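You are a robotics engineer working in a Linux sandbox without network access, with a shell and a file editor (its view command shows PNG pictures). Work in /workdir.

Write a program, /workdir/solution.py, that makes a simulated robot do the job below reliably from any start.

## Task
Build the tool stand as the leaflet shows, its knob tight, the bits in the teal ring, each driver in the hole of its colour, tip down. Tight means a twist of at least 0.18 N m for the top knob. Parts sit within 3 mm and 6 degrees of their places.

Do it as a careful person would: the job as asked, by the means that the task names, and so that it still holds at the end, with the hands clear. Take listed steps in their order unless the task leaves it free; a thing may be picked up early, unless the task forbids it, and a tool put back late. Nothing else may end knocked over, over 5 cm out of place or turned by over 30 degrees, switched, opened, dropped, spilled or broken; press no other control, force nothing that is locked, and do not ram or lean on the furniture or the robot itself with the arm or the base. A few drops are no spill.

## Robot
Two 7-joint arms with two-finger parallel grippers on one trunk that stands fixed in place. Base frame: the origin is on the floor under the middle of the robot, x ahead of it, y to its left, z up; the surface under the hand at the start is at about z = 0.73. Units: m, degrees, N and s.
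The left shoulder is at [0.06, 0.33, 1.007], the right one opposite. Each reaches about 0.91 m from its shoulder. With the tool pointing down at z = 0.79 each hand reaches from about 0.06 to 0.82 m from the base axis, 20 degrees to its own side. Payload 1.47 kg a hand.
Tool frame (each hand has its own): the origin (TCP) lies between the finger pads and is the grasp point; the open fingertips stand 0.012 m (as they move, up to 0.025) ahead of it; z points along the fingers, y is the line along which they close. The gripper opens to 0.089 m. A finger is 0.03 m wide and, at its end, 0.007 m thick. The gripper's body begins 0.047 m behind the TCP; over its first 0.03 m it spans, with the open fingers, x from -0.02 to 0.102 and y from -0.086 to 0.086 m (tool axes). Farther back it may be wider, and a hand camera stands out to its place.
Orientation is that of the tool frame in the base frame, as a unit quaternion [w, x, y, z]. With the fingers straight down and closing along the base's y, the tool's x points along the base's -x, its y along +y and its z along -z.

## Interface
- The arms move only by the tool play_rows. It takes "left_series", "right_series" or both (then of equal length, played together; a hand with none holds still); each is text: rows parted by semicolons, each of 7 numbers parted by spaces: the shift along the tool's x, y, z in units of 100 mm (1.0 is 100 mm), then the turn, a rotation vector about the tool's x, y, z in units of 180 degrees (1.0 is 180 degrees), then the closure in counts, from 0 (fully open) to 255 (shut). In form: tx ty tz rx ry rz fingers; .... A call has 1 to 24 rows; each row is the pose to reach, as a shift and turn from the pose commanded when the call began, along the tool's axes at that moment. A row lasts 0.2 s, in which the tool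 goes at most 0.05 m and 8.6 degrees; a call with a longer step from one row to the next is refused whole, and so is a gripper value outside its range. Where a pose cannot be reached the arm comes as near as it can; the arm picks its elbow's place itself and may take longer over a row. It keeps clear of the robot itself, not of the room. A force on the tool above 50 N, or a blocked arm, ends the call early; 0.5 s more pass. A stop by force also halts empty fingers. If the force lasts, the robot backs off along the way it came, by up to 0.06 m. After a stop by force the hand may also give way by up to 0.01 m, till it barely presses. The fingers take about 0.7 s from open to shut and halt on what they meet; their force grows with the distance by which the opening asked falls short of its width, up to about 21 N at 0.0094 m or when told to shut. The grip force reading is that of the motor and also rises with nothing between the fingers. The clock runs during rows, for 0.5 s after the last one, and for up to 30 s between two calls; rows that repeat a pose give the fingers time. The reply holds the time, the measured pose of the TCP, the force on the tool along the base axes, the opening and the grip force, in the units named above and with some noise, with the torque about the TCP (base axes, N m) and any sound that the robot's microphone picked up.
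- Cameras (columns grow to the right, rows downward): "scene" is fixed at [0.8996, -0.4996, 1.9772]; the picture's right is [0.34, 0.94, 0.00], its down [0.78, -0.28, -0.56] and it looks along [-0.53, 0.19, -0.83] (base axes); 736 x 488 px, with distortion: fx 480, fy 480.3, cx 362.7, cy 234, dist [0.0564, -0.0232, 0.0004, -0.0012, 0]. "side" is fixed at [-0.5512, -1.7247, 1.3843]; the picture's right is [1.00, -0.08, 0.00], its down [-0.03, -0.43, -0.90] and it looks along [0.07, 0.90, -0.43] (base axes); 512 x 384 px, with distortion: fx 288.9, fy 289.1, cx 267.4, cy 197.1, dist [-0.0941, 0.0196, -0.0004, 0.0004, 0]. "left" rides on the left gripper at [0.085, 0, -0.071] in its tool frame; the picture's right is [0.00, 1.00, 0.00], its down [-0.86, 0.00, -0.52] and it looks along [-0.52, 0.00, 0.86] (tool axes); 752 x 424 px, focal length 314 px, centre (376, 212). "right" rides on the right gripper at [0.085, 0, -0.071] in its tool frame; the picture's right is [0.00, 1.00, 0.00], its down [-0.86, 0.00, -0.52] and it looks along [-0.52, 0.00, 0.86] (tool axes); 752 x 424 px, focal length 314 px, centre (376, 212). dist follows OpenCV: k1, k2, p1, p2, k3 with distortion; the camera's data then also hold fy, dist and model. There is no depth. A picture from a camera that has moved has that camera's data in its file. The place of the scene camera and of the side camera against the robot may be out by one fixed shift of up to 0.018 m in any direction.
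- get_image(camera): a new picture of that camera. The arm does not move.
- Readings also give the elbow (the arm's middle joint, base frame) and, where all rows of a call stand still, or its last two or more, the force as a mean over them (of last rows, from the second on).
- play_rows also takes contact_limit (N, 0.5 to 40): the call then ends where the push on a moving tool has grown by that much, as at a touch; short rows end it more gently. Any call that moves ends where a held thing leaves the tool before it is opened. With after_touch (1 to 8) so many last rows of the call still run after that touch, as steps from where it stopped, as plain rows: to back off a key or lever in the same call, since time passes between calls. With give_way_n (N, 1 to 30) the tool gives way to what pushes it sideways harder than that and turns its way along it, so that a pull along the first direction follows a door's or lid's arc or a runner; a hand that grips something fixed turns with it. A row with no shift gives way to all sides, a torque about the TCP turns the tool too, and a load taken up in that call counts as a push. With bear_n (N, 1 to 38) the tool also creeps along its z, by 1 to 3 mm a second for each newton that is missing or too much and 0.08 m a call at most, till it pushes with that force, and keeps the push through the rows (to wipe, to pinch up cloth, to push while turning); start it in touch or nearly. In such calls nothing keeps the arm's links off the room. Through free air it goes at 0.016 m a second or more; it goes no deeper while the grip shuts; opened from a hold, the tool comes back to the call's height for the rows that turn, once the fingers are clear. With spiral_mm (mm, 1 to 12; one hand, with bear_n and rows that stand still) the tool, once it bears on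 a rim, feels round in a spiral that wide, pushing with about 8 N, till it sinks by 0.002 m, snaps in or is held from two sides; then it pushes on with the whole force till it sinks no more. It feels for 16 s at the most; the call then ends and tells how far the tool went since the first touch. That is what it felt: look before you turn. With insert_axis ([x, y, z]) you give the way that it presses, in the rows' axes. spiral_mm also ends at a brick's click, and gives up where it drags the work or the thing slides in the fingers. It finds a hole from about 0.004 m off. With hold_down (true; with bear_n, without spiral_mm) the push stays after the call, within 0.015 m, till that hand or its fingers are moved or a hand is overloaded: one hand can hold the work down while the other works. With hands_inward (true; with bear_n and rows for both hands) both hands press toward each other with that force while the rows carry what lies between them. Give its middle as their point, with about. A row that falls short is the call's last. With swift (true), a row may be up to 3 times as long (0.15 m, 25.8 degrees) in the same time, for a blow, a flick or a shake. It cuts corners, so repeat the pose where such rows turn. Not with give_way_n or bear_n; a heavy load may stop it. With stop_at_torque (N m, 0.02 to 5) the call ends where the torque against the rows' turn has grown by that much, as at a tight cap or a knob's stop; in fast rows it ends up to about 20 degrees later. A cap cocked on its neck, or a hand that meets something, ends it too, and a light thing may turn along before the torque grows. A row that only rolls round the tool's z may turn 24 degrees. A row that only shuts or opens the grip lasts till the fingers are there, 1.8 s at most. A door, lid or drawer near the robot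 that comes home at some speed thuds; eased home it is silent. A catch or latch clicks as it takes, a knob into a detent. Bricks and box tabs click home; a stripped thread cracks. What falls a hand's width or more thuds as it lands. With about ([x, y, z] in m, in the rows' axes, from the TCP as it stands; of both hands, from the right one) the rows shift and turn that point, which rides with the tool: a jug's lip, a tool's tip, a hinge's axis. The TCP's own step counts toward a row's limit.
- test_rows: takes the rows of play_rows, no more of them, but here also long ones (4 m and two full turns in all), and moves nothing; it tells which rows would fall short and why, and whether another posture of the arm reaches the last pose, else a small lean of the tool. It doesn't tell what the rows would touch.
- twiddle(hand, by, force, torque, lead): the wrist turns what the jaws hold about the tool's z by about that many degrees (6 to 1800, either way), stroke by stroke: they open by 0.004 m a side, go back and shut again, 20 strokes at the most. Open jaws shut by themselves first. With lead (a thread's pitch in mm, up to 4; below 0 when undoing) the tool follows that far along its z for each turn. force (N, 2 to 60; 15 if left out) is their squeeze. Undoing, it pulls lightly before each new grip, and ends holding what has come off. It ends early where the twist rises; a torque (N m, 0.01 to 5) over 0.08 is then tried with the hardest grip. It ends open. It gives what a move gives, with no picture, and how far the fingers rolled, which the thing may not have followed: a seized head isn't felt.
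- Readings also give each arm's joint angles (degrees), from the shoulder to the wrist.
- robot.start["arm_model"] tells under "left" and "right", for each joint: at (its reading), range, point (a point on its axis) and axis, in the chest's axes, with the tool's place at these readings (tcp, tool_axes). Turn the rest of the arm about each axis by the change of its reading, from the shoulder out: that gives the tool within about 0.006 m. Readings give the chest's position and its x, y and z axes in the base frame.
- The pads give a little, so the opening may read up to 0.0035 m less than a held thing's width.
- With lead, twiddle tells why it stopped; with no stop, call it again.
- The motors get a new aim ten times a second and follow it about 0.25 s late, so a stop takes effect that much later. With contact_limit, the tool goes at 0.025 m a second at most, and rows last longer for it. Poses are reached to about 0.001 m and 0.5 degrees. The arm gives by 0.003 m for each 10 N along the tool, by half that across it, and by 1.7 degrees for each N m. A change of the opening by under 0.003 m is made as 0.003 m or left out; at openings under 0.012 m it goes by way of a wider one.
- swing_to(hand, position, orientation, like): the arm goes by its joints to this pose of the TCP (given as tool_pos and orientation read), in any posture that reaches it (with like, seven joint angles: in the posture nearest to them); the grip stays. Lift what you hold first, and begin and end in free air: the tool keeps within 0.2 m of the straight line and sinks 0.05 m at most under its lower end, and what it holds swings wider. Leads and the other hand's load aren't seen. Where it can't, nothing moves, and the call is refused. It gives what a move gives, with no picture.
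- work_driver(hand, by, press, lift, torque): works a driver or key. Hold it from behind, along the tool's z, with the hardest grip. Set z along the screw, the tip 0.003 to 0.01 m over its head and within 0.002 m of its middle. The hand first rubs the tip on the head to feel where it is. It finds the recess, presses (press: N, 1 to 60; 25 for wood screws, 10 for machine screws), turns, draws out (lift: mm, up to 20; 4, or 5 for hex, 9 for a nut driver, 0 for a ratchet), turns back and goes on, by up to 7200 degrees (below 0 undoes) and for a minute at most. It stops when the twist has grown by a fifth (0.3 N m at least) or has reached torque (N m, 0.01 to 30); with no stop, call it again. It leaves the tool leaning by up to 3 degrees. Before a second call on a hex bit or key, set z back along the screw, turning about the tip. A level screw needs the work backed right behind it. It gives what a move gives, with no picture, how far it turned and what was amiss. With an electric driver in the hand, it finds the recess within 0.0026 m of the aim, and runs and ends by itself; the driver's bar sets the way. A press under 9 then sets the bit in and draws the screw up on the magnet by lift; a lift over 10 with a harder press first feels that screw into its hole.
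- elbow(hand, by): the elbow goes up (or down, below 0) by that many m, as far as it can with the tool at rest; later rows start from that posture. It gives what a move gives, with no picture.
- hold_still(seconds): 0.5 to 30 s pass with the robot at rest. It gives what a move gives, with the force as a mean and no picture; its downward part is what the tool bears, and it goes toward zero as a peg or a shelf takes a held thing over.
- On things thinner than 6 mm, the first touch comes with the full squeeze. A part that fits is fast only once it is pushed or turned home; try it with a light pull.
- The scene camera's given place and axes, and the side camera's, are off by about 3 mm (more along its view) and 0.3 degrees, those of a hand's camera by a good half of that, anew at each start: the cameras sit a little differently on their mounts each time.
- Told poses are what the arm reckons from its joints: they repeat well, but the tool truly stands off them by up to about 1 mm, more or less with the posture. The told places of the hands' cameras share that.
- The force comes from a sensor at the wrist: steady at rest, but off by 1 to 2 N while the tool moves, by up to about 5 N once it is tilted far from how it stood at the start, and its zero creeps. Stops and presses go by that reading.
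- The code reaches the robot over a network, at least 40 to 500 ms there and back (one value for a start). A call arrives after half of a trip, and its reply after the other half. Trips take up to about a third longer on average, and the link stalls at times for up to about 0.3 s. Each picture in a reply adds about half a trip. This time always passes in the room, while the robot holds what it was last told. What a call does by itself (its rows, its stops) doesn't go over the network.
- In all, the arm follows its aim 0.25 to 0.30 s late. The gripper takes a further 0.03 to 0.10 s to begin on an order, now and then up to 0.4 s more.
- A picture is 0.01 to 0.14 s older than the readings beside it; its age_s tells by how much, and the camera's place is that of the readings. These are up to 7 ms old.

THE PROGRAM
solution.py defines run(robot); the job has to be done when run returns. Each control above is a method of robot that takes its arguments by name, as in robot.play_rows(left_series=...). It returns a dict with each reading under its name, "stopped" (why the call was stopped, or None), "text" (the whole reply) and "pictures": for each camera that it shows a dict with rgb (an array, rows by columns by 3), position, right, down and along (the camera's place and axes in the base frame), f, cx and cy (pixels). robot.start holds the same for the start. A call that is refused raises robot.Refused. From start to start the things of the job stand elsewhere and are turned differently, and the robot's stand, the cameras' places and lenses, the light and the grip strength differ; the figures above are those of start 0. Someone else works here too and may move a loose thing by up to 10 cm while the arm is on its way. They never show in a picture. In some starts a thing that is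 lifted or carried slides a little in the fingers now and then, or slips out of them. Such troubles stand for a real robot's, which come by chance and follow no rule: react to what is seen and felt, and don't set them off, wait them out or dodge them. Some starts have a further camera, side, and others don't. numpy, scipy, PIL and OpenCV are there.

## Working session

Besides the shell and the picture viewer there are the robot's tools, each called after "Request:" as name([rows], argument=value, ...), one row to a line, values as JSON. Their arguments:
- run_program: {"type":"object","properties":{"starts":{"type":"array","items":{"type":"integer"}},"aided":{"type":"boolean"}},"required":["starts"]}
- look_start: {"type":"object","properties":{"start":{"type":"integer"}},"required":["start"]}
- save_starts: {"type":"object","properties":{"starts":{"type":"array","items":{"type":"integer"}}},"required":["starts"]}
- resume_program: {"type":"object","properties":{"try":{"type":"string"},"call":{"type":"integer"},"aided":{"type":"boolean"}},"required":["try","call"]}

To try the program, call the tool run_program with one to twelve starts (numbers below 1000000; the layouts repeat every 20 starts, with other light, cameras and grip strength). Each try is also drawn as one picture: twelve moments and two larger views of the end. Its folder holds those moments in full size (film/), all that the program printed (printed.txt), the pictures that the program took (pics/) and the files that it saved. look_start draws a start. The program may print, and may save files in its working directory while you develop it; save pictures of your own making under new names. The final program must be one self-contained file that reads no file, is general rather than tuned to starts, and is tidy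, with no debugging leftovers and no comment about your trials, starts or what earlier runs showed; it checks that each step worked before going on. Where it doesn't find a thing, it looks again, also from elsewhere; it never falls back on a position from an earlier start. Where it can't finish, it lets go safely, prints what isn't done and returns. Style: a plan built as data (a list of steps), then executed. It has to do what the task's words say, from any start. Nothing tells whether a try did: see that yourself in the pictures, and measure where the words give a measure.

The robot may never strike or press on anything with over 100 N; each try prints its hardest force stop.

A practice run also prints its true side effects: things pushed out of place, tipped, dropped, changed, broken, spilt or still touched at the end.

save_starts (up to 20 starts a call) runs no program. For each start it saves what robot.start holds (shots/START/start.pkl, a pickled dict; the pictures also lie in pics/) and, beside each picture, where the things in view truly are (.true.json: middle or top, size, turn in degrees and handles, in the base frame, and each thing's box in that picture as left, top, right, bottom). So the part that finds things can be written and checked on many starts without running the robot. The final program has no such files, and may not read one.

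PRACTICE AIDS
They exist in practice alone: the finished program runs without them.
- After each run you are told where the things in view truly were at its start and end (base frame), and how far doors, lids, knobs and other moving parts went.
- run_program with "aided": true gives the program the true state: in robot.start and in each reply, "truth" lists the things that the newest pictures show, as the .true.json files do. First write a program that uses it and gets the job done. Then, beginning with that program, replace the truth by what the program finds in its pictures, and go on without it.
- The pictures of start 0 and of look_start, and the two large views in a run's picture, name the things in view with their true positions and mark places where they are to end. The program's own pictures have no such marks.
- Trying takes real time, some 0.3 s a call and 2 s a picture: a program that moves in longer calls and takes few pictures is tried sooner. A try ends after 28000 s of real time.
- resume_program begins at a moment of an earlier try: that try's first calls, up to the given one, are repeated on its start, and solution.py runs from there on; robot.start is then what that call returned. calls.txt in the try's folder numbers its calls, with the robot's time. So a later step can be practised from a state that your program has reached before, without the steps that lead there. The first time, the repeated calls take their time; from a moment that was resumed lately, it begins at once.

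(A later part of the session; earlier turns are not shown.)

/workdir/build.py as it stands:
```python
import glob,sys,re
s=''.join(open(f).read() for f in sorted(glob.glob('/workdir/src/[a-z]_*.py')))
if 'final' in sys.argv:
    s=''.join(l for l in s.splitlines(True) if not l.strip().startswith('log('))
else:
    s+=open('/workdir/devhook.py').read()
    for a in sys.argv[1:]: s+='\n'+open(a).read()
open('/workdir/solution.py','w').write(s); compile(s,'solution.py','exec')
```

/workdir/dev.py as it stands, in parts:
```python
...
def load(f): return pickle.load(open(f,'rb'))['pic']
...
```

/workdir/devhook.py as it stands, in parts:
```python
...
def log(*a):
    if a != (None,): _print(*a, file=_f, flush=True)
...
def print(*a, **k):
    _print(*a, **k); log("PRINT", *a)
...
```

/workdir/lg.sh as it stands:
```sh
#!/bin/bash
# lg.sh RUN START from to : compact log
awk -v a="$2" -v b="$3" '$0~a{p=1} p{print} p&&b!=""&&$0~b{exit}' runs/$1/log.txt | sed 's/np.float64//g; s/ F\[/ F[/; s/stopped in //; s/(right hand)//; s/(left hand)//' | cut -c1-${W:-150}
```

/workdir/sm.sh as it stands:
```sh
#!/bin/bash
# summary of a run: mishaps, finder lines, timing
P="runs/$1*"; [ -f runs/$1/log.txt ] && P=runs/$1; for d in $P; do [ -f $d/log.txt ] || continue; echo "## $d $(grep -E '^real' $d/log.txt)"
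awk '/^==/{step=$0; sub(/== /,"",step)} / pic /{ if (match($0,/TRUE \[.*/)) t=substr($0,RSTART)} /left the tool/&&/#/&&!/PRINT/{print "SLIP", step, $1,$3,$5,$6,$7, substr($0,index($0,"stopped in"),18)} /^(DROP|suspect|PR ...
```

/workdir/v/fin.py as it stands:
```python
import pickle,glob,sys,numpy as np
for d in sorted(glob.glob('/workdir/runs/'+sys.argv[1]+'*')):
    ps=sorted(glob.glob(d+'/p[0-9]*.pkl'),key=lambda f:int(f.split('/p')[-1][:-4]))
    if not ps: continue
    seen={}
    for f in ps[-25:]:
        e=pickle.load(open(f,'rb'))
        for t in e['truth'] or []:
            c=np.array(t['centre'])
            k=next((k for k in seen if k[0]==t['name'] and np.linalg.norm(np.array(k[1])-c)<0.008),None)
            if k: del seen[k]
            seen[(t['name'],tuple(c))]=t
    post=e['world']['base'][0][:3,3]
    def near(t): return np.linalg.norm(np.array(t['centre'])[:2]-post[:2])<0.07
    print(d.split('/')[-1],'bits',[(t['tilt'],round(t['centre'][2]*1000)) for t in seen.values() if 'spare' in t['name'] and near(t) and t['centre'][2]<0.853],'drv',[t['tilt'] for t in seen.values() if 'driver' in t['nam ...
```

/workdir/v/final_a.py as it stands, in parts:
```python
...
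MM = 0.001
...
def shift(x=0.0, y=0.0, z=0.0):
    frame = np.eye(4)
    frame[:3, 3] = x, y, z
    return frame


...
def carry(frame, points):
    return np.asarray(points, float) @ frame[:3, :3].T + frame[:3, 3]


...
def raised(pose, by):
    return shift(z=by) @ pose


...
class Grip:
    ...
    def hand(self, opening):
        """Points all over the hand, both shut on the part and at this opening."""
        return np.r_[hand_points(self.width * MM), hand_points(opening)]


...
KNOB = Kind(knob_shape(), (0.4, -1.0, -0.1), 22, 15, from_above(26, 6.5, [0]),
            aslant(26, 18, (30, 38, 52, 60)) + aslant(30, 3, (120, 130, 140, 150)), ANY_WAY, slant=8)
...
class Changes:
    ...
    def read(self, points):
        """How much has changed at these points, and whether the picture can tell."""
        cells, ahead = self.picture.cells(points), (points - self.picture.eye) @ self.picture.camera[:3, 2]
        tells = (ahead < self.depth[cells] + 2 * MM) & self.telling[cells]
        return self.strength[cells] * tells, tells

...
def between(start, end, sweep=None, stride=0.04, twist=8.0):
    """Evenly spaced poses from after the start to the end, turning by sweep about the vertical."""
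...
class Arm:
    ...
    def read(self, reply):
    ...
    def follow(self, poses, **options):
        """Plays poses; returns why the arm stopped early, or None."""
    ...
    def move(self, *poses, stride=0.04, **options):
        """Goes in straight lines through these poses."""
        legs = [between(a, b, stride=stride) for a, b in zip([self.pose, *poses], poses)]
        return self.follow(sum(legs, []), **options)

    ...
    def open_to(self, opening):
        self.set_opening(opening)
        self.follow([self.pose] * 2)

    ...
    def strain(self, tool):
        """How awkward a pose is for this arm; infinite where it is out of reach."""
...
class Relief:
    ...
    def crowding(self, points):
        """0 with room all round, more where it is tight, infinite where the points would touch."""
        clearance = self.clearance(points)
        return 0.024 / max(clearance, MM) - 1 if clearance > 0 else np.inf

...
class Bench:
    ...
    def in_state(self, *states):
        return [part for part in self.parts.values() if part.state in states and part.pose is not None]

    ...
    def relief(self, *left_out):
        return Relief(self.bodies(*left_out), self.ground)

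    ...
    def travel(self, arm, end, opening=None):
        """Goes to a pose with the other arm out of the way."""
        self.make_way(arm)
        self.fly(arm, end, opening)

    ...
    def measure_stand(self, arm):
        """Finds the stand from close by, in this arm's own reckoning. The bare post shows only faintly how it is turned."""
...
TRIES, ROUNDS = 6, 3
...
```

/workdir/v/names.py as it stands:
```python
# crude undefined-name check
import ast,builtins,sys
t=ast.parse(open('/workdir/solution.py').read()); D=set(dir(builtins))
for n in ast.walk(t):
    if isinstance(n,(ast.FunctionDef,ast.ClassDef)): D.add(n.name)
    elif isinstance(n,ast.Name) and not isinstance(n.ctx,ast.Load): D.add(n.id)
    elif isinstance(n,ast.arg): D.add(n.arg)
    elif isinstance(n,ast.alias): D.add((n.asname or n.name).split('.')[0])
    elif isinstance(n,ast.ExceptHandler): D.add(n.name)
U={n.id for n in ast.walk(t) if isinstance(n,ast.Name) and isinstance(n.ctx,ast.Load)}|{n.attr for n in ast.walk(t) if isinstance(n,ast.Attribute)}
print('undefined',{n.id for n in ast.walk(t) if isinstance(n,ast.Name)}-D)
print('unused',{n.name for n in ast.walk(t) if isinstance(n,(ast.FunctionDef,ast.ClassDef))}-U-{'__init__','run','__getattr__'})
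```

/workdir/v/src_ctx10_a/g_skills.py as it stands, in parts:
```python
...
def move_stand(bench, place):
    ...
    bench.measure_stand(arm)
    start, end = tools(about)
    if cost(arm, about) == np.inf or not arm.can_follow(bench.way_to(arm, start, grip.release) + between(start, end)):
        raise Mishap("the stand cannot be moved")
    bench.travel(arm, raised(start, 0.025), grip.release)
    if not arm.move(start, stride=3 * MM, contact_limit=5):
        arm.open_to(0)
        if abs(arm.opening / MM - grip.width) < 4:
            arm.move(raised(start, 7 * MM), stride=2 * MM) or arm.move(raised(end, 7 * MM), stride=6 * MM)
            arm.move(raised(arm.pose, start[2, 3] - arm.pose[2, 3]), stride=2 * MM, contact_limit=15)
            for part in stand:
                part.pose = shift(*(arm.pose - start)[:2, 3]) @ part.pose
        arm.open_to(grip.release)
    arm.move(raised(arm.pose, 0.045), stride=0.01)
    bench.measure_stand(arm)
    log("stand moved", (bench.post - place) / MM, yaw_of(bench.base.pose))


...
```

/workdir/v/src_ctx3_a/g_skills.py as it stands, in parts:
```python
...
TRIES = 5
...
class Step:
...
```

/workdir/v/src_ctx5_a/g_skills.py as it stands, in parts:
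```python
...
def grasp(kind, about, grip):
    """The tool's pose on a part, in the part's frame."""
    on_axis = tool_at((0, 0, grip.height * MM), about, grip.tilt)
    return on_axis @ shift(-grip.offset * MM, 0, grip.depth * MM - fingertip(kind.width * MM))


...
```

```bash
cd /workdir; W=170 ./sm.sh 032; python3 v/fin.py 032
```

```text
## runs/032_start72 real 1048 cpu 140
DROP driver 3 [ 27.28 -129.95 135.16]
!! dropped on purpose
suspect 2.56 [533. -83. 743.] [ 0.29 0.96 -0.01]
found 16.6 (array([528. , -97.17, 741.49]), array([ 0.39, 0.92, -0.06])) TRUE [0.53, -0.094, 0.74] tilt 94 yaw -20.0
DROP driver 8 [ 15.35 -52.61 118.53]
!! dropped on purpose
suspect 2.46 [601. -10. 735.] [ 0.23 0.97 -0.03]
found 19.4 (array([604.8 , -1.31, 734.98]), array([-0.23, -0.97, 0.02])) TRUE [0.604, 0.0, 0.735] tilt 89 yaw -17.0
stand moved [ 1.05 -2. 0.7 ] -1.1866170068724025
stand moved [ 1.91 -2.17 0.88] -2.5385018764584015
DROP driver 4 [ 35.6 -38.91 94.37]
!! dropped on purpose
found 12.8 (array([577.82, 21.09, 812.92]), array([ 0.01, -0.03, 1. ])) TRUE [0.577, 0.021, 0.813] tilt 2 yaw -93.0
INSPECT 12 9 9 11 9 13 11 8
## runs/032_start73 real 1124 cpu 192
!! the spacer tube is not where it was
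suspect 0.97 [359.08 -65.27 745.53] [-0.01 -0.02 1. ]
found 0.7 [358.98 -66.92 745.01] [ 0. -0. 1.] TRUE [0.359, -0.067, 0.745] tilt 0
DROP driver 3 [ 37.71 -187.49 86.59]
!! dropped on purpose
found 9.7 (array([ 575.94, -177.17, 794.66]), array([-0.02, -0.03, 1. ])) TRUE [0.576, -0.178, 0.795] tilt 3 yaw -45.0
DROP driver 8 [ 15.88 -52.54 118.57]
!! dropped on purpose
suspect 1.81 [574. -78. 782.] [-0.26 0.59 0.76]
found 15.0 (array([576.34, -83.56, 773.88]), array([-0.24, 0.61, 0.76])) TRUE [0.575, -0.083, 0.777] tilt 40 yaw -19.0
INSPECT 9 3 10 8 7 10 6 8
## runs/032_start74 real 1226 cpu 207
suspect 0.92 [324.88 198.78 743.88] [-0. -0. 1.]
found 0.83 [324.59 199.02 744.05] [0. 0. 1.] TRUE [0.324, 0.199, 0.744] tilt 0
spiral [-0.6 3. 1. ] [0.06 0.2 0.14]
SLIP put bit 5 in the teal ring #224 play16 [0.4104, -0.1149, 0.8216] stopped in row 4 (
!! the right arm slip
suspect 2.49 [ 411. -157. 745.] [ 0.99 -0.09 -0.09]
found 18.3 (array([ 412.01, -157.52, 743.39]), array([1., 0., 0.])) TRUE [0.408, -0.157, 0.744] tilt 90 yaw -92.0
DROP driver 8 [ 73.1 -150.32 61.44]
!! dropped on purpose
suspect 0.85 [ 487. -211. 781.] [-0.06 -1. 0.02]
found 9.7 (array([ 513.29, -141.23, 795.27]), array([-0. , -0.03, 1. ])) TRUE [0.514, -0.142, 0.795] tilt 2 yaw -72.0
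DROP driver 5 [ 72.77 -259.78 60.72]
!! dropped on purpose
suspect 0.62 [ 489. -164. 783.] [-0.3 0.95 0. ]
found 14.0 (array([ 514.59, -248.12, 794.85]), array([0.04, 0.04, 1. ])) TRUE [0.514, -0.247, 0.795] tilt 3 yaw -105.0
INSPECT 10 11 11 7 10 12 7 8
## runs/032_start75 real 1500 cpu 214
DROP driver 6 [ 72.1 -222.37 114.53]
!! dropped on purpose
suspect 0.43 [ 571. -109. 810.] [-0.03 -0.02 1. ]
found 15.3 (array([ 564.71, -111.37, 795.05]), array([0.03, 0.04, 1. ])) TRUE [0.564, -0.111, 0.795] tilt 3 yaw -105.0
DROP driver 3 [ 18.77 -71.63 134.96]
!! dropped on purpose
suspect 2.32 [513. 3. 733.] [ 0.99 -0.08 0.08]
found 17.7 (array([530.28, 0.93, 735.08]), array([-0.98, 0.2 , 0.02])) TRUE [0.53, 0.0, 0.735] tilt 89 yaw -93.0
stand moved [1.64 2.52 0.04] 0.09641993451123575
stand moved [ 0.49 -1.31 0.21] -6.3536293669323145
DROP driver 1 [ 33.61 -259.66 114.27]
!! dropped on purpose
suspect 0.38 [530. -69. 787.] [ 0.01 -0.01 1. ]
found 13.3 (array([ 526.86, -148.68, 795.22]), array([-0.03, 0. , 1. ])) TRUE [0.526, -0.149, 0.795] tilt 2 yaw -74.0
DROP driver 7 [ 41.23 -138.02 69.26]
!! dropped on purpose
suspect 2.14 [612. 62. 736.] [-0.86 0.51 -0. ]
found 15.2 (array([613.45, 60.36, 734.35]), array([-0.87, 0.5 , -0. ])) TRUE [0.618, 0.056, 0.735] tilt 89 yaw 65.0
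found 11.2 (array([523.37, 68.22, 814.51]), array([-0.03, 0.01, 1. ])) TRUE [0.523, 0.068, 0.813] tilt 2 yaw -107.0
INSPECT 10 10 11 6 9 7 9 11
## runs/032_start76 real 1347 cpu 213
spiral [-3.2 -0.2 0.1] [ 0.09 0.2 -0.07]
SLIP put bit 4 in the teal ring #187 play2 [0.5453, -0.2734, 0.7885] stopped in row 2 (
!! the bit 4 slipped out of the fingers
found 9.5 (array([ 547.14, -281.88, 747.02]), array([0., 0., 1.])) TRUE [0.548, -0.283, 0.748] tilt 0 yaw -93.0
DROP driver 6 [ 50.37 -50. 134.73]
!! dropped on purpose
suspect 2.58 [ 692. -122. 737.] [0.49 0.87 0.04]
found 23.1 (array([ 689.23, -129.91, 734.85]), array([0.5 , 0.86, 0.01])) TRUE [0.69, -0.132, 0.735] tilt 89 yaw 160.0
found 10.2 (array([470.73, 95.87, 733.56]), array([-0.97, -0.25, 0.01])) TRUE [0.472, 0.095, 0.735] tilt 89 yaw -72.0
DROP driver 5 [ 63.39 -232.24 81.19]
!! dropped on purpose
suspect 0.86 [ 646. -296. 780.] [-0.41 -0.91 0.01]
found 12.0 (array([ 660.51, -348.83, 794.64]), array([-0.03, -0.04, 1. ])) TRUE [0.662, -0.35, 0.795] tilt 3 yaw -102.0
DROP driver 2 [-16.63 -90.11 86.18]
!! dropped on purpose
suspect 3.19 [ 527. -149. 737.] [-0.73 0.68 0.03]
found 30.5 (array([ 536.16, -156.25, 735.31]), array([-0.72, 0.69, 0.02])) TRUE [0.536, -0.157, 0.735] tilt 89 yaw -134.0
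found 8.7 (array([470.54, 95.6 , 733.9 ]), array([-0.86, -0.5 , 0.01])) TRUE [0.471, 0.095, 0.735] tilt 89 yaw -60.0
SLIP put the matching driver in hole 6 #637 play14 [0.3783, 0.0075, 0.9544] stopped in row 12 
!! the left arm slip
suspect 2.18 [402. -26. 734.] [ 0.26 0.95 -0.14]
found 19.1 (array([403.59, -22.49, 735.77]), array([-0.31, -0.95, 0.03])) TRUE [0.405, -0.021, 0.735] tilt 89 yaw -19.0
!! there is no room to put the driver 2 down
!! there is no room to put the driver 2 down
!! there is no room to put the driver 2 down
!! there is no room to put the driver 2 down
!! put the matching driver in hole 6
INSPECT 11 11 7 7 12 12 11
## runs/032_start77 real 1684 cpu 386
!! there is no room to grip the spacer tube
suspect 0.49 [ 731.97 -226.5 749.32] [ 0.92 -0.39 0.06]
found 0.49 [ 733.54 -246.81 745.78] [-0.06 0.09 0.99] TRUE [0.377, -0.299, 0.745] tilt 0
suspect 0.43 [ 711.39 -204.31 750.46] [-0.95 0.3 0.03]
suspect 0.55 [ 485.59 -374.32 751. ] [-1. -0.03 -0.03]
found 0.53 [538.29 -39.77 770.01] [0.03 0.01 1. ] TRUE [0.377, -0.299, 0.745] tilt 0
!! the spacer tube is not where it was
suspect 0.8 [ 646.03 -309.24 789.37] [ 0.76 0.65 -0.02]
found 0.48 [ 613.81 -271.01 869.57] [0.48 0.88 0.04] TRUE [0.377, -0.299, 0.745] tilt 0
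suspect 0.7 [ 686.86 -355.94 749.78] [ 0.71 -0.69 0.09]
found 0.35 [ 706.46 -335.11 749.1 ] [ 0.16 0.98 -0.08] 
suspect 0.88 [ 374.19 -300.97 742.92] [0.01 0.01 1. ]
found 0.71 [ 375.03 -299.13 744.53] [ 0. -0.01 1. ] TRUE [0.377, -0.299, 0.745] tilt 0
DROP driver 3 [ 38.04 -187.86 114.38]
!! dropped on purpose
suspect 0.75 [610. 103. 733.] [ 0.13 0.99 -0.05]
found 11.0 (array([ 574.37, -226.79, 793.85]), array([-0.02, -0.01, 1. ])) TRUE [0.576, -0.227, 0.795] tilt 2 yaw -85.0
DROP driver 1 [ 41.24 -201.52 133.87]
!! dropped on purpose
suspect 0.68 [ 592. -216. 778.] [ 0.06 -1. -0.04]
found 11.7 (array([ 575.99, -297.26, 793.43]), array([0.04, 0.04, 1. ])) TRUE [0.578, -0.298, 0.795] tilt 3 yaw 16.0
!! the fingers met something on their way to the driver 1
found 11.2 (array([ 576.1 , -297.13, 793.47]), array([0.04, 0.04, 1. ])) TRUE [0.578, -0.298, 0.795] tilt 3 yaw 16.0
DROP driver 4 [ 37.71 -37.13 93.84]
!! dropped on purpose
found -5.1 (array([574.48, -72.07, 850.99]), array([-0.03, 0. , -1. ])) TRUE [0.607, -0.143, 0.735] tilt 89 yaw -100.0
suspect 1.63 [ 615. -145. 736.] [ 0.97 -0.16 0.16]
found 13.8 (array([ 606.35, -142.85, 735.44]), array([ 0.99, -0.17, 0.02])) TRUE [0.607, -0.143, 0.735] tilt 89 yaw -100.0
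stand moved [1.76 0.29 0.91] -0.31307757258353835
!! there is no room to grip the driver 4
found 11.7 (array([ 605.57, -143.01, 734.42]), array([ 0.99, -0.17, 0.02])) TRUE [0.607, -0.143, 0.735] tilt 89 yaw -100.0
!! there is no room to grip the driver 4
found 11.9 (array([ 605.53, -143.04, 733.84]), array([ 0.99, -0.17, 0.01])) TRUE [0.607, -0.143, 0.735] tilt 89 yaw -100.0
!! there is no room to grip the driver 4
found 13.0 (array([ 605.47, -142.89, 734.29]), array([ 0.99, -0.17, 0.02])) TRUE [0.607, -0.143, 0.735] tilt 89 yaw -100.0
!! there is no room to grip the driver 4
found 12.5 (array([ 605.54, -143.16, 733.73]), array([ 0.99, -0.17, 0.01])) TRUE [0.607, -0.143, 0.735] tilt 89 yaw -100.0
!! there is no room to grip the driver 4
stand moved [ 2.19 -1.16 0.97] -0.11225139061219831
DROP driver 7 [ -9.81 -64.8 96.12]
!! dropped on purpose
suspect 3.09 [ 481. -148. 734.] [-0.94 0.33 0. ]
found 23.4 (array([ 489. , -150.22, 733.09]), array([-0.94, 0.34, 0.03])) TRUE [0.488, -0.152, 0.735] tilt 89 yaw 73.0
!! there is no room to put the driver 7 down
!! there is no room to put the driver 7 down
!! there is no room to put the driver 7 down
!! there is no room to put the driver 7 down
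!! there is no room to put the driver 7 down
!! put the matching driver in hole 8
!! put the matching driver in hole 5
INSPECT 10 12 13 12 13 11
032_start72 bits [(0, 846), (0, 846), (0, 846), (12, 846), (14, 846)] drv [2, 2, 1, 2, 1, 2, 1, 1]
032_start73 bits [(0, 846), (0, 846), (0, 846), (0, 846), (0, 846), (0, 846)] drv [2, 1, 2, 1, 1, 2, 1, 1]
032_start74 bits [(0, 846), (0, 846), (0, 846), (0, 846), (0, 846), (0, 846)] drv [1, 2, 2, 2, 1, 1, 1, 2]
032_start75 bits [(0, 846), (15, 846), (0, 846), (0, 846), (0, 846), (0, 846)] drv [2, 1, 1, 2, 2, 2, 1, 2]
032_start76 bits [(0, 846), (0, 846), (0, 846), (0, 846), (0, 846), (0, 846)] drv [1, 1, 2, 1, 2, 1, 0]
032_start77 bits [(0, 846), (0, 846), (0, 846), (0, 846), (0, 846), (0, 846)] drv [2, 1, 3, 1, 0, 1]
```

```bash
cd /workdir && cat > v/tilts.py <<'E'
# when do bits in the ring change their tilt
import pickle,glob,sys,numpy as np
for d in sorted(glob.glob('/workdir/runs/'+sys.argv[1]+'*')):
    ps=sorted(glob.glob(d+'/p[0-9]*.pkl'),key=lambda f:int(f.split('/p')[-1][:-4]))
    last={}; out=[]
    for f in ps:
        e=pickle.load(open(f,'rb')); n=int(f.split('/p')[-1][:-4])
        b=e['world']['base'][0]
        if b is None: continue
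        for t in e['truth'] or []:
            c=np.array(t['centre'])
            if 'spare' in t['name'] and 0.84<c[2]<0.85:
                r=c[:2]-b[:2,3]
                if np.linalg.norm(r)<0.04:
                    k=int(round(np.degrees(np.arctan2(r[1],r[0]))/60))%6
                    if k in last and abs(last[k][0]-t['tilt'])>3 or k not in last and t['tilt']>3: out.append(f"hole{k}: {last.get(k)} -> {(t['tilt'],n)}")
                    last[k]=(t['tilt'],n)
    print(d.split('/')[-1],*out,sep='  ')
E
python3 v/tilts.py 032; python3 v/tilts.py 029; grep -n "stand moved\|DROP\|^==.*driver" runs/032_start72/log.txt | cut -c1-80 | head -20; grep -B1 -A1 "stand moved\|DROP" runs/032_start72/log.txt | grep "#" | cut -c1-60;  grep -B1 "stand moved\|DROP" runs/032_start75/log.txt | cut -c1-60
```

```text
032_start72  hole5: (0, 401) -> (14, 412)  hole2: (0, 511) -> (12, 522)
032_start73
032_start74
032_start75  hole3: (0, 335) -> (8, 451)  hole3: (8, 475) -> (15, 488)
032_start76
032_start77
029_start60  hole3: None -> (13, 347)
029_start61
029_start62
029_start63
029_start64
029_start65
194:== read the colours of the drivers
355:== note how the bench looks before the drivers
379:== put the matching driver in hole 2
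399:== put the matching driver in hole 3
411:DROP driver 3 [  27.28 -129.95  135.16]
505:== put the matching driver in hole 1
524:== put the matching driver in hole 4
536:DROP driver 8 [ 15.35 -52.61 118.53]
607:stand moved [ 1.05 -2.    0.7 ] -1.1866170068724025
681:stand moved [ 1.91 -2.17  0.88] -2.5385018764584015
682:== put the matching driver in hole 8
696:DROP driver 4 [ 35.6  -38.91  94.37]
721:== put the matching driver in hole 5
740:== put the matching driver in hole 7
759:== put the matching driver in hole 6
778:== see that the drivers stand in their holes
   #301 t643 play2 r [0.5627, -0.0401, 0.9888] o0.0 F[0.4, -
   #407 t857 play2 r [0.5463, 0.0247, 0.9941] o0.0 F[0.4, -0
   #536 t1112 play2 r [0.5762, 0.0205, 0.95] o0.0 F[0.9, -0.
   #302 t781 play2 l [0.5589, -0.0829, 0.9915] o0.0 F[-0.7, 
DROP driver 6 [  72.1  -222.37  114.53]
--
   #371 t956 play2 l [0.5049, 0.0681, 0.9945] o0.0 F[-0.4, 0
DROP driver 3 [ 18.77 -71.63 134.96]
--
  fit ['base'] [ 0. -0. -0. -0. -0.  0.] 0.65 1360
stand moved [1.64 2.52 0.04] 0.09641993451123575
--
  fit ['base'] [ 0.  0.  0.  0. -0.  0.] 0.81 1358
stand moved [ 0.49 -1.31  0.21] -6.3536293669323145
--
   #499 t1280 play2 r [0.5286, -0.1201, 0.9915] o0.0 F[0.0, 
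DROP driver 1 [  33.61 -259.66  114.27]
--
   #598 t1530 play2 l [0.5156, -0.0048, 0.9305] o0.0 F[-0.1,
DROP driver 7 [  41.23 -138.02   69.26]
```

```bash
cd /workdir && W=210 ./lg.sh 032_start77 "== put the spacer" "suspect" | head -30; grep "^spot" runs/032_start77/log.txt; echo; grep -n -B32 -m1 "no room to put" runs/032_start77/log.txt | cut -c1-230
```

```text
== put the spacer tube on the post
   state s036
PRINT put the spacer tube on the post: there is no room to grip the spacer tube
back out [0. 0. 4.]
   #38 t77 play5 l [0.5287, -0.04, 0.8739] o0.04 F[-0.3, -0.3, -0.4] J[35, 20, 7, 114, -40, 32, -106] 
   #39 t82 play21 l [0.2979, 0.4192, 1.0402] o0.04 F[0.1, -0.4, -0.1] J[9, -49, -20, 142, -15, 86, -128] 
   #40 t83 swin1 l [0.2997, 0.4206, 1.04] o0.04 F[-0.1, -0.5, -0.1] J[-10, -45, -7, 142, -5, 83, -140] 
   #41 t87 play16 r [0.6519, -0.2762, 0.9518] o0.0888 F[0.0, 0.1, 0.2] J[4, 25, 1, 86, 0, 69, -153] 
   #42 pic right  TRUE [0.377, -0.299, 0.745] tilt 0
suspect 0.49 [ 731.97 -226.5   749.32] [ 0.92 -0.39  0.06]
spot base 0.62 None
spot base 0.93 (array([541.99, -39.9 , 729.96]), 0)
spot rack 0.93 (array([ 496.2 , -244.81,  728.41]), 0)
spot leaflet 0.81 (array([ 681.56, -115.36,  730.29]), -1)
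spot well disc 0.96 (array([409.21, 145.04, 730.06]), 45)
spot colour disc 0.91 (array([592.09, 144.31, 729.65]), 77)
spot teal ring 0.82 (array([ 389.41, -166.42,  729.05]), -154)
spot spacer tube 0.62 (array([ 689.23, -290.43,  729.77]), 0)
spot knob 0.79 (array([ 551.27, -132.97,  730.03]), 0)

987-  fit [''] [ 0.7 -0.7  0.9  0.1 -1.6 -0. ] 0.79 368
988-  fit [''] [-0.2 -0.   0.5 -0.1 -1.8 -0. ] 0.7 358
989-  fit [''] [-0.  -0.4  0.9  0.  -1.6 -0. ] 0.69 368
990-  fit [''] [-0.2 -0.   8.5 -0.1 -1.8 -0. ] 0.7 358
991-  fit [''] [-0.  -0.4 -7.1  0.  -1.6 -0. ] 0.69 368
992-  fit [''] [ 0.1 -0.3 -0.2 -0.5 -1.1  0. ] 0.6 361
993-  fit [''] [ 0.4 -0.1  0.7 -0.4 -1.  -0. ] 0.59 360
994-  fit [''] [-0.1 -0.2  0.3 -0.8 -0.9  0. ] 0.65 357
995-  fit [''] [ 0.3 -0.5 -0.  -0.1 -1.3 -0. ] 0.55 361
996-  fit [''] [-0.3 -0.1  0.8 -0.8 -0.4  0. ] 0.59 347
997-found 23.4 (array([ 489.  , -150.22,  733.09]), array([-0.94,  0.34,  0.03]))
998-option 29.3 False right 180 Grip(width=9, height=88, tilt=70, offset=np.float64(13.0), depth=2.5, cost=3.6, roll=0, lean=0, spare=0) [ 0.  0. 16.]
999-   #736 t1728 play24 r [0.4736, -0.1511, 0.8689] o0.0168 F[-0.3, 1.5, -0.3] J[-18, 29, 55, 108, -33, 81, -11] 
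1000-   #737 t1732 play15 r [0.4694, -0.1432, 0.7838] o0.0168 F[-0.2, 1.6, -0.7] J[-38, 28, 65, 137, -72, 39, -77] 
1001-   #738 t1734 play7 r [0.4698, -0.1436, 0.7604] o0.0168 F[-0.4, 1.8, -0.6] J[-34, 32, 60, 136, -78, 39, -73] 
1002-   #739 t1736 play2 r [0.4699, -0.1436, 0.7605] o0.0088 F[-0.2, 1.7, -0.5] J[-34, 32, 60, 136, -78, 39, -73] 
1003-gripped 0.0088 [-0.2  1.7 -0.5]
1004-back out [0. 0. 4.]
1005-   #740 t1737 play3 r [0.469, -0.1434, 0.7803] o0.0088 F[-0.2, 1.8, -1.2] J[-38, 29, 65, 137, -74, 39, -76] 
1006-meeting -1.0 [ 0.    0.71 -0.71] [-0.   -0.64 -0.77] 0.0 Grip(width=11.5, height=np.float64(105.51169519908908), tilt=-15, offset=0, depth=0, cost=1.5, roll=0, lean=0, spare=0)
1007-   #742 t1741 play15 r [0.3701, -0.0008, 0.9596] o0.0088 F[-0.2, 1.4, -0.3] J[-74, 44, 109, 150, -13, 20, -47] 
1008-   #744 t1748 play24 l [0.3576, 0.1635, 1.0628] o0.0196 F[-0.3, -0.8, -0.3] J[-57, -33, 49, 120, 46, 109, 41] 
1009-   #745 t1749 play6 l [0.3697, 0.1128, 1.066] o0.0196 F[-0.2, -0.7, -0.2] J[-54, -52, 43, 135, 70, 104, 68] 
1010-   #746 t1751 play2 l [0.3697, 0.071, 1.0168] o0.0196 F[-0.3, -1.0, -0.5] J[-52, -55, 52, 140, 78, 98, 69] 
1011-   #747 t1754 play12 l [0.3698, 0.0481, 0.9889] o0.0196 F[-0.1, -0.5, -0.3] J[-51, -55, 57, 141, 82, 94, 69] 
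1012-   #748 t1756 play2 l [0.3701, 0.0479, 0.989] o0.0116 F[1.4, -0.6, -0.5] J[-51, -55, 57, 141, 82, 94, 69] 
1013-gripped 0.0116 [ 1.4 -0.6 -0.5]
1014-   #749 t1757 play2 r [0.3701, -0.0006, 0.9596] o0.0176 F[-0.1, 1.5, -0.4] J[-73, 44, 109, 150, -13, 20, -47] 
1015-   #750 t1758 play3 r [0.37, -0.0113, 0.97] o0.0176 F[-0.1, 1.6, -0.6] J[-77, 46, 111, 150, -14, 23, -47] 
1016-   #751 t1759 play2 r [0.3694, -0.0678, 1.0271] o0.0176 F[-0.8, 1.5, -1.1] J[-91, 56, 122, 148, -15, 39, -46] 
1017-   #752 t1763 play14 r [0.3019, -0.4205, 1.0393] o0.0176 F[-0.3, 1.7, -0.5] J[-117, 77, 140, 136, -42, 111, -91] 
1018-   #753 t1767 swin1 r [0.2998, -0.4201, 1.0395] o0.0176 F[-0.4, 1.7, -0.5] J[-10, -45, -7, 142, -5, 83, -140] 
1019:PRINT put the matching driver in hole 5: there is no room to put the driver 7 down
```

```bash
cd /workdir && cat v/cover5.py | head -60; ls runs/032_start72 | grep "^s" | tail -5; grep "^INSPECT" runs/032_start7[25]/log.txt; W=170 ./lg.sh 032_start75 "#47[0-9] " "stand moved" | grep -v fit
```

```text
exec(open('/workdir/v/cover2.py').read().split("if __name__=='__main__':\n  for id_")[0])
def state(f):
    d=pickle.load(open('runs/'+f,'rb')); b=Bench(R)
    for n,v in d['more'].items(): vars(b.parts[n]).update(v)
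    b.leaflet.pose=d['leaflet']; b.ground=ground_round(b.post,d['leaflet']); return b
def state_before(run,text):
    L=open(f'runs/{run}/log.txt').read(); i=L.index('== '+text); return state(run+'/'+re.search(r'state (s\d+)',L[i:]).group(1)+'.pkl')
if __name__=='__main__':
  for run in ('029_start60','029_start61','029_start65'):
    b=state_before(run,'see that the bits')
    for st in PLAN:
        if st.action is not fit_bit: continue
        bit=b.parts[st.part]; relief=b.relief(bit); before=None; out=[]
        for grips in (TIP_PINCHES,SHANK_PINCHES):
            O=[]
            for grip,about in itertools.product(grips,range(0,360,10)):
                if before is None or abs(wrapped(about-before,180))>=50:
                    tool=bit.pose@grip.grasp(about); P=carry(tool,grip.hand(grip.gape))
                    O+=[(round(grip.cost+relief.crowding(P)+a.strain(tool),1),a.side[0],about,grip.offset,round(relief.clearance(P)/MM,1)) for a in b.arms]
            o=min(O); before=o[2]; out.append(o)
        keep=bit.pose; wrong_end(bit)
        print(run,st.part,out,plan(b,bit,st.seat)); bit.pose,bit.state=keep,'placed'
s539.pkl
s556.pkl
s570.pkl
s584.pkl
solution.py
runs/032_start72/log.txt:INSPECT [237, 240, 246]
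runs/032_start72/log.txt:INSPECT [587, 590, 596]
runs/032_start75/log.txt:INSPECT [240, 246, 250]
runs/032_start75/log.txt:INSPECT [708, 713, 716, 719]
   #470 t1218 play2 l [0.4685, 0.2725, 0.8791] o0.0201 F[-0.1, 0.0, -0.8] J[-8, -4, 16, 137, 1, 47, -137] 
   #471 t1220 play5 l [0.4678, 0.2731, 0.9241] o0.0201 F[0.0, 0.1, -0.5] J[-8, -8, 15, 133, 3, 55, -138] 
   #472 t1223 play7 l [0.437, 0.2205, 0.9052] o0.0888 F[0.0, -0.4, -1.0] J[0, -11, 16, 139, 4, 51, -167] 
   #473 pic left 
   #474 t1226 play9 l [0.449, 0.1978, 0.9055] o0.0888 F[-0.3, 0.0, -0.8] J[-3, -7, 22, 135, 3, 52, -109] 
   #475 pic left 
   #477 t1230 play6 l [0.4634, 0.2199, 0.9063] o0.034 F[-0.4, -0.4, -1.1] J[-3, -6, 18, 133, 2, 52, -140] 
   #478 t1234 play9 l [0.4641, 0.2209, 0.8814] o0.034 F[-0.3, -0.4, -1.3] J[-2, -3, 18, 136, 1, 47, -139] 
   #479 t1236 play2 l [0.4646, 0.2205, 0.8816] o0.0267 F[-1.1, -3.3, -0.9] J[-2, -3, 18, 136, 1, 47, -139] 
   #480 t1237 play4 l [0.4622, 0.2216, 0.8817] o0.0267 F[1.9, -1.7, -12.9] J[-2, -3, 18, 136, 1, 48, -140] 
   #481 t1243 play20 l [0.4918, 0.1093, 0.8956] o0.0267 F[-0.3, -0.1, -20.2] J[5, 8, 23, 120, -4, 52, -124] 
   #482 t1246 play8 l [0.4928, 0.1089, 0.8828] o0.0267 F[-1.3, 1.1, -16.5] J[5, 9, 23, 121, -5, 50, -123] 
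   #483 t1248 play2 l [0.4918, 0.11, 0.8803] o0.0343 F[-0.5, -0.3, -1.2] J[5, 9, 23, 122, -5, 50, -123] 
   #484 t1250 play5 l [0.4921, 0.1093, 0.926] o0.0343 F[-0.5, -0.3, -1.0] J[4, 6, 23, 118, -3, 57, -125] 
   #485 t1253 play7 l [0.4659, 0.1153, 0.9054] o0.0888 F[-0.3, -0.2, -0.8] J[3, 2, 25, 125, -1, 53, -163] 
   #486 pic left 
   #487 t1256 play9 l [0.4734, 0.0897, 0.9055] o0.0888 F[-0.5, -0.5, -1.1] J[7, 6, 24, 121, -3, 54, -104] 
   #488 pic left 
stand moved [ 0.49 -1.31  0.21] -6.3536293669323145
```

```bash
cd /workdir; grep -l "stand moved" runs/*/log.txt | tr '\n' ' '; echo; for f in $(grep -l "stand moved" runs/*/log.txt | tail -6); do grep -E "F\[[^]]*, -(1[3-9]|2[0-9])\.[0-9]\]" $f | cut -c1-100 | head -3; done; grep -A1 "^==" runs/032_start73/log.txt | grep -A1 "drivers\|bits" | tr '\n' ' '
```

```text
runs/028_start41/log.txt runs/029_start61/log.txt runs/032_start72/log.txt runs/032_start75/log.txt runs/032_start77/log.txt 
   #574 t1492 play4 l [0.4882, 0.1122, 0.8802] o0.0268 F[1.8, -0.3, -13.7] J[15, 8, 12, 122, -3, 50,
   #575 t1497 play19 l [0.5187, 0.2175, 0.8931] o0.0268 F[-0.5, 0.5, -19.0] J[7, 6, 7, 123, -1, 51, 
   #576 t1500 play7 l [0.5191, 0.2159, 0.8836] o0.0268 F[-0.7, 0.3, -19.1] J[7, 6, 7, 124, -1, 50, -
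   #310 t780 play18 l [0.5201, 0.2147, 0.8931] o0.0264 F[-0.1, -0.4, -19.3] J[-10, 6, 24, 123, -4, 5
   #311 t782 play7 l [0.521, 0.2144, 0.8806] o0.0264 F[-0.5, -0.1, -17.7] J[-10, 8, 24, 123, -4, 50,
   #353 t881 play19 l [0.4912, 0.1084, 0.8935] o0.0264 F[-0.1, -0.6, -19.2] J[6, 8, 22, 120, -4, 52,
   #456 t954 play4 l [0.5406, 0.0601, 0.8811] o0.0264 F[0.5, -0.5, -17.0] J[-7, 26, 41, 105, -20, 57
   #457 t960 play19 l [0.4631, 0.1381, 0.8937] o0.0264 F[-0.1, -0.1, -19.8] J[-20, 1, 45, 129, -1, 5
   #458 t962 play7 l [0.4632, 0.1379, 0.8825] o0.0264 F[-0.7, 0.4, -17.4] J[-19, 2, 45, 130, -2, 48,
   #423 t1093 play19 l [0.4635, 0.2176, 0.8949] o0.0267 F[-0.4, 0.3, -19.8] J[-3, -4, 19, 134, 2, 50
   #424 t1096 play7 l [0.4637, 0.2178, 0.8825] o0.0267 F[-1.5, 0.3, -16.6] J[-3, -3, 19, 135, 1, 48,
   #481 t1243 play20 l [0.4918, 0.1093, 0.8956] o0.0267 F[-0.3, -0.1, -20.2] J[5, 8, 23, 120, -4, 52
   #614 t1434 play19 l [0.4843, 0.056, 0.8946] o0.0267 F[-0.1, -0.1, -20.4] J[22, 12, 11, 115, -3, 5
   #615 t1436 play7 l [0.4843, 0.0556, 0.8815] o0.0267 F[-0.4, -0.5, -19.7] J[22, 13, 11, 116, -3, 5
   #674 t1585 play4 l [0.4835, 0.0574, 0.8815] o0.0267 F[1.2, -1.8, -13.6] J[22, 12, 11, 116, -3, 52
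== read the colours of the drivers    state s148 -- == note how the bench looks before the bits    state s153 -- == see that the bits stand in the teal ring    state s263 -- == note how the bench looks before the drivers    state s274 -- == see that the drivers stand in their holes    state s520 
```

```bash
cd /workdir && python3 - <<'E'
p='src/g_skills.py'; s=open(p).read()
old=s[s.index("            arm.move(raised(start, 7 * MM), stride=2 * MM) or"):s.index("            for part in stand:\n                part.pose = shift(*(arm.pose - start)")]
new='''            for poses, pull in (([start] * 8, STAND_PULL), (between(start, end, stride=6 * MM), STAND_PULL), ([end] * 8, 1)):
                if arm.follow(poses, bear_n=pull, insert_axis=[0, 0, -1]):
                    break
'''
open('v/g_try.py','w').write(s.replace(old,new))
E
cat > v/x.py <<'E'
STATE='032_start73/s274.pkl'; OFFSET=274
def tr(bench, arm):
    rep = bench.robot.r.get_image(camera=arm.side)
    log("TRUTH", [(t['name'][:5], t['centre'], t['tilt'], t['yaw']) for t in rep['truth'] if 'ring' in t['name']], [t['tilt'] for t in rep['truth'] if 'spare' in t['name']])
def slide(bench, step):
    knob, grip, stand = bench.parts["knob"], KNOB.grips[0], [bench.base] + bench.in_state("placed")
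    arm = bench.arms[0]; relief = bench.relief(knob)
    for way, pull in (((-0.03, 0.1, 0), 11), ((0.03, -0.1, 0), 11), ((-0.1, 0.03, 0), 7), ((0.1, -0.03, 0), 0)):
        bench.measure_stand(arm)
        about = min(range(0, 360, 10), key=lambda a: arm.strain(knob.pose @ grip.grasp(a)) + relief.crowding(carry(knob.pose @ grip.grasp(a), grip.hand(grip.release))))
        start = knob.pose @ grip.grasp(about)
        log("SLIDE", way, pull, start[:3, 1])
        bench.travel(arm, raised(start, 0.025), grip.release)
        arm.move(start, stride=3 * MM, contact_limit=5); arm.open_to(0); tr(bench, arm)
        kw = dict(bear_n=pull, insert_axis=[0, 0, -1]) if pull else {}
        arm.follow([arm.pose] * 6, **kw); log(arm.torque); tr(bench, arm)
        for k in range(2):
            arm.move(shift(*np.array(way) / 2) @ arm.pose, stride=6 * MM, **kw); log(arm.torque); tr(bench, arm)
        arm.follow([arm.pose] * 6, bear_n=1); log(arm.torque); tr(bench, arm)
        for part in stand:
            part.pose = shift(*(arm.pose - start)[:2, 3]) @ part.pose
        arm.open_to(grip.release); arm.move(raised(arm.pose, 0.045), stride=0.01); tr(bench, arm)
PLAN=[Step("slide", slide)]; TRIES=1; ROUNDS=1
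E
python3 build.py v/x.py && python3 v/names.py
```

```text
undefined set()
unused set()
```

Request:
resume_program(try="032_start73", call=274, aided=true)

```text
start 73: the program ran to its end; ended at 772 s after 19 calls; force stops 0; side effects: none; picture: runs/033_start73/film.png
truly, at the start (base frame, m): well disc middle [0.381, 0.133, 0.744], turned 69.0 degrees; spacer tube middle [0.349, -0.131, 0.745], turned -38.0 degrees; colour disc middle [0.577, 0.203, 0.741], turned -22.0 degrees; bit ring middle [0.392, -0.243, 0.741], turned -167.0 degrees; precision driver middle [0.614, -0.177, 0.795], turned -90.0 degrees; precision driver middle [0.576, -0.213, 0.795], turned -90.0 degrees; precision driver middle [0.614, -0.249, 0.795], turned -90.0 degrees; precision driver middle [0.576, -0.141, 0.795], turned -90.0 degrees; precision driver middle [0.576, -0.249, 0.795], turned -90.0 degrees; precision driver middle [0.614, -0.213, 0.795], turned -90.0 degrees; precision driver middle [0.576, -0.177, 0.795], turned -90.0 degrees; precision driver middle [0.614, -0.141, 0.795], turned -90.0 degrees; spare bit middle [0.498, -0.132, 0.748], turned -90.0 degrees; spare bit middle [0.498, -0.157, 0.748], turned -90.0 degrees; spare bit middle [0.498, -0.182, 0.748], turned -90.0 degrees; spare bit middle [0.498, -0.207, 0.748], turned -90.0 degrees
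truly, at the end (base frame, m): well disc middle [0.536, 0.013, 0.762], turned -86.0 degrees; spacer tube middle [0.536, 0.014, 0.791], turned -87.0 degrees; colour disc middle [0.536, 0.013, 0.817], turned -87.0 degrees; bit ring middle [0.536, 0.013, 0.839], turned -87.0 degrees; precision driver middle [0.614, -0.177, 0.795], turned -90.0 degrees; precision driver middle [0.576, -0.213, 0.795], turned -90.0 degrees; precision driver middle [0.614, -0.249, 0.795], turned -90.0 degrees; precision driver middle [0.576, -0.141, 0.795], turned -90.0 degrees; precision driver middle [0.576, -0.249, 0.795], turned -90.0 degrees; precision driver middle [0.614, -0.213, 0.795], turned -90.0 degrees; precision driver middle [0.576, -0.177, 0.795], turned -90.0 degrees; precision driver middle [0.614, -0.141, 0.795], turned -90.0 degrees; spare bit middle [0.567, 0.015, 0.846], turned 165.0 degrees; spare bit middle [0.553, -0.012, 0.846], turned 104.0 degrees; spare bit middle [0.506, 0.012, 0.846], turned -9.0 degrees; spare bit middle [0.523, -0.014, 0.846], turned 171.0 degrees
slide: The truth value of an array with more than one element is ambiguous. Use a.any() or a.all()
not done: slide
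```

```bash
cd /workdir && sed -i 's/log(arm.torque)/log("T", arm.torque)/g' v/x.py && python3 build.py v/x.py && grep -v "fit \[" runs/033_start73/log.txt | tail -9 | cut -c1-330
```

```text
PRINT slide: The truth value of an array with more than one element is ambiguous. Use a.any() or a.all()
back out [0.67 3.82 0.97]
   #288 t762 play2 l [0.5407, 0.0147, 0.8832] o0.0265 F[-2.1, 2.8, -3.9] J[31, 25, 3, 98, -2, 57, -56] stopped in row 2 (left hand): CONTACT
   #289 t764 play5 l [0.54, 0.0124, 0.9251] o0.0 F[0.1, -0.4, -0.2] J[31, 22, 3, 95, -2, 63, -56] stopped in row 5 (left hand): the held thing left the tool
   #290 t768 play19 l [0.2997, 0.4201, 1.0405] o0.0 F[0.2, -0.4, -0.3] J[13, -49, -22, 141, -16, 87, -126] 
   #291 t770 swin1 l [0.3, 0.4199, 1.0398] o0.0 F[-0.2, -0.3, 0.0] J[-9, -45, -8, 142, -6, 83, -139] 
   #292 t771 play3 r [0.2997, -0.4209, 1.0399] o0.0887 F[-0.3, -0.1, 0.4] J[-10, -45, -7, 142, -5, 83, -140] 
PRINT not done: slide
real 37 cpu 1
```

Request:
resume_program(try="032_start73", call=274, aided=true)

```text
start 73: the program ran to its end; ended at 876 s after 84 calls; force stops 0; side effects: none; picture: runs/034_start73/film.png
truly, at the start (base frame, m): well disc middle [0.381, 0.133, 0.744], turned 69.0 degrees; spacer tube middle [0.349, -0.131, 0.745], turned -38.0 degrees; colour disc middle [0.577, 0.203, 0.741], turned -22.0 degrees; bit ring middle [0.392, -0.243, 0.741], turned -167.0 degrees; precision driver middle [0.614, -0.177, 0.795], turned -90.0 degrees; precision driver middle [0.576, -0.213, 0.795], turned -90.0 degrees; precision driver middle [0.614, -0.249, 0.795], turned -90.0 degrees; precision driver middle [0.576, -0.141, 0.795], turned -90.0 degrees; precision driver middle [0.576, -0.249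, 0.795], turned -90.0 degrees; precision driver middle [0.614, -0.213, 0.795], turned -90.0 degrees; precision driver middle [0.576, -0.177, 0.795], turned -90.0 degrees; precision driver middle [0.614, -0.141, 0.795], turned -90.0 degrees; spare bit middle [0.498, -0.132, 0.748], turned -90.0 degrees; spare bit middle [0.498, -0.157, 0.748], turned -90.0 degrees; spare bit middle [0.498, -0.182, 0.748], turned -90.0 degrees; spare bit middle [0.498, -0.207, 0.748], turned -90.0 degrees
truly, at the end (base frame, m): well disc middle [0.439, 0.019, 0.762], turned -80.0 degrees; colour disc middle [0.439, 0.019, 0.817], turned -80.0 degrees; bit ring middle [0.439, 0.019, 0.839], turned -80.0 degrees; precision driver middle [0.614, -0.177, 0.795], turned -90.0 degrees; precision driver middle [0.576, -0.213, 0.795], turned -90.0 degrees; precision driver middle [0.614, -0.249, 0.795], turned -90.0 degrees; precision driver middle [0.576, -0.141, 0.795], turned -90.0 degrees; precision driver middle [0.576, -0.249, 0.795], turned -90.0 degrees; precision driver middle [0.614, -0.213, 0.795], turned -90.0 degrees; precision driver middle [0.576, -0.177, 0.795], turned -90.0 degrees; precision driver middle [0.614, -0.141, 0.795], turned -90.0 degrees; spare bit middle [0.577, 0.054, 0.732], turned 156.0 degrees; spare bit middle [0.427, 0.155, 0.732], turned 66.0 degrees; top knob middle [0.439, 0.019, 0.861], turned 37.0 degrees; large camera middle [0.39, -0.405, 0.744], turned -90.0 degrees; vibration motor middle [0.39, -0.46, 0.743], turned -90.0 degrees
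```

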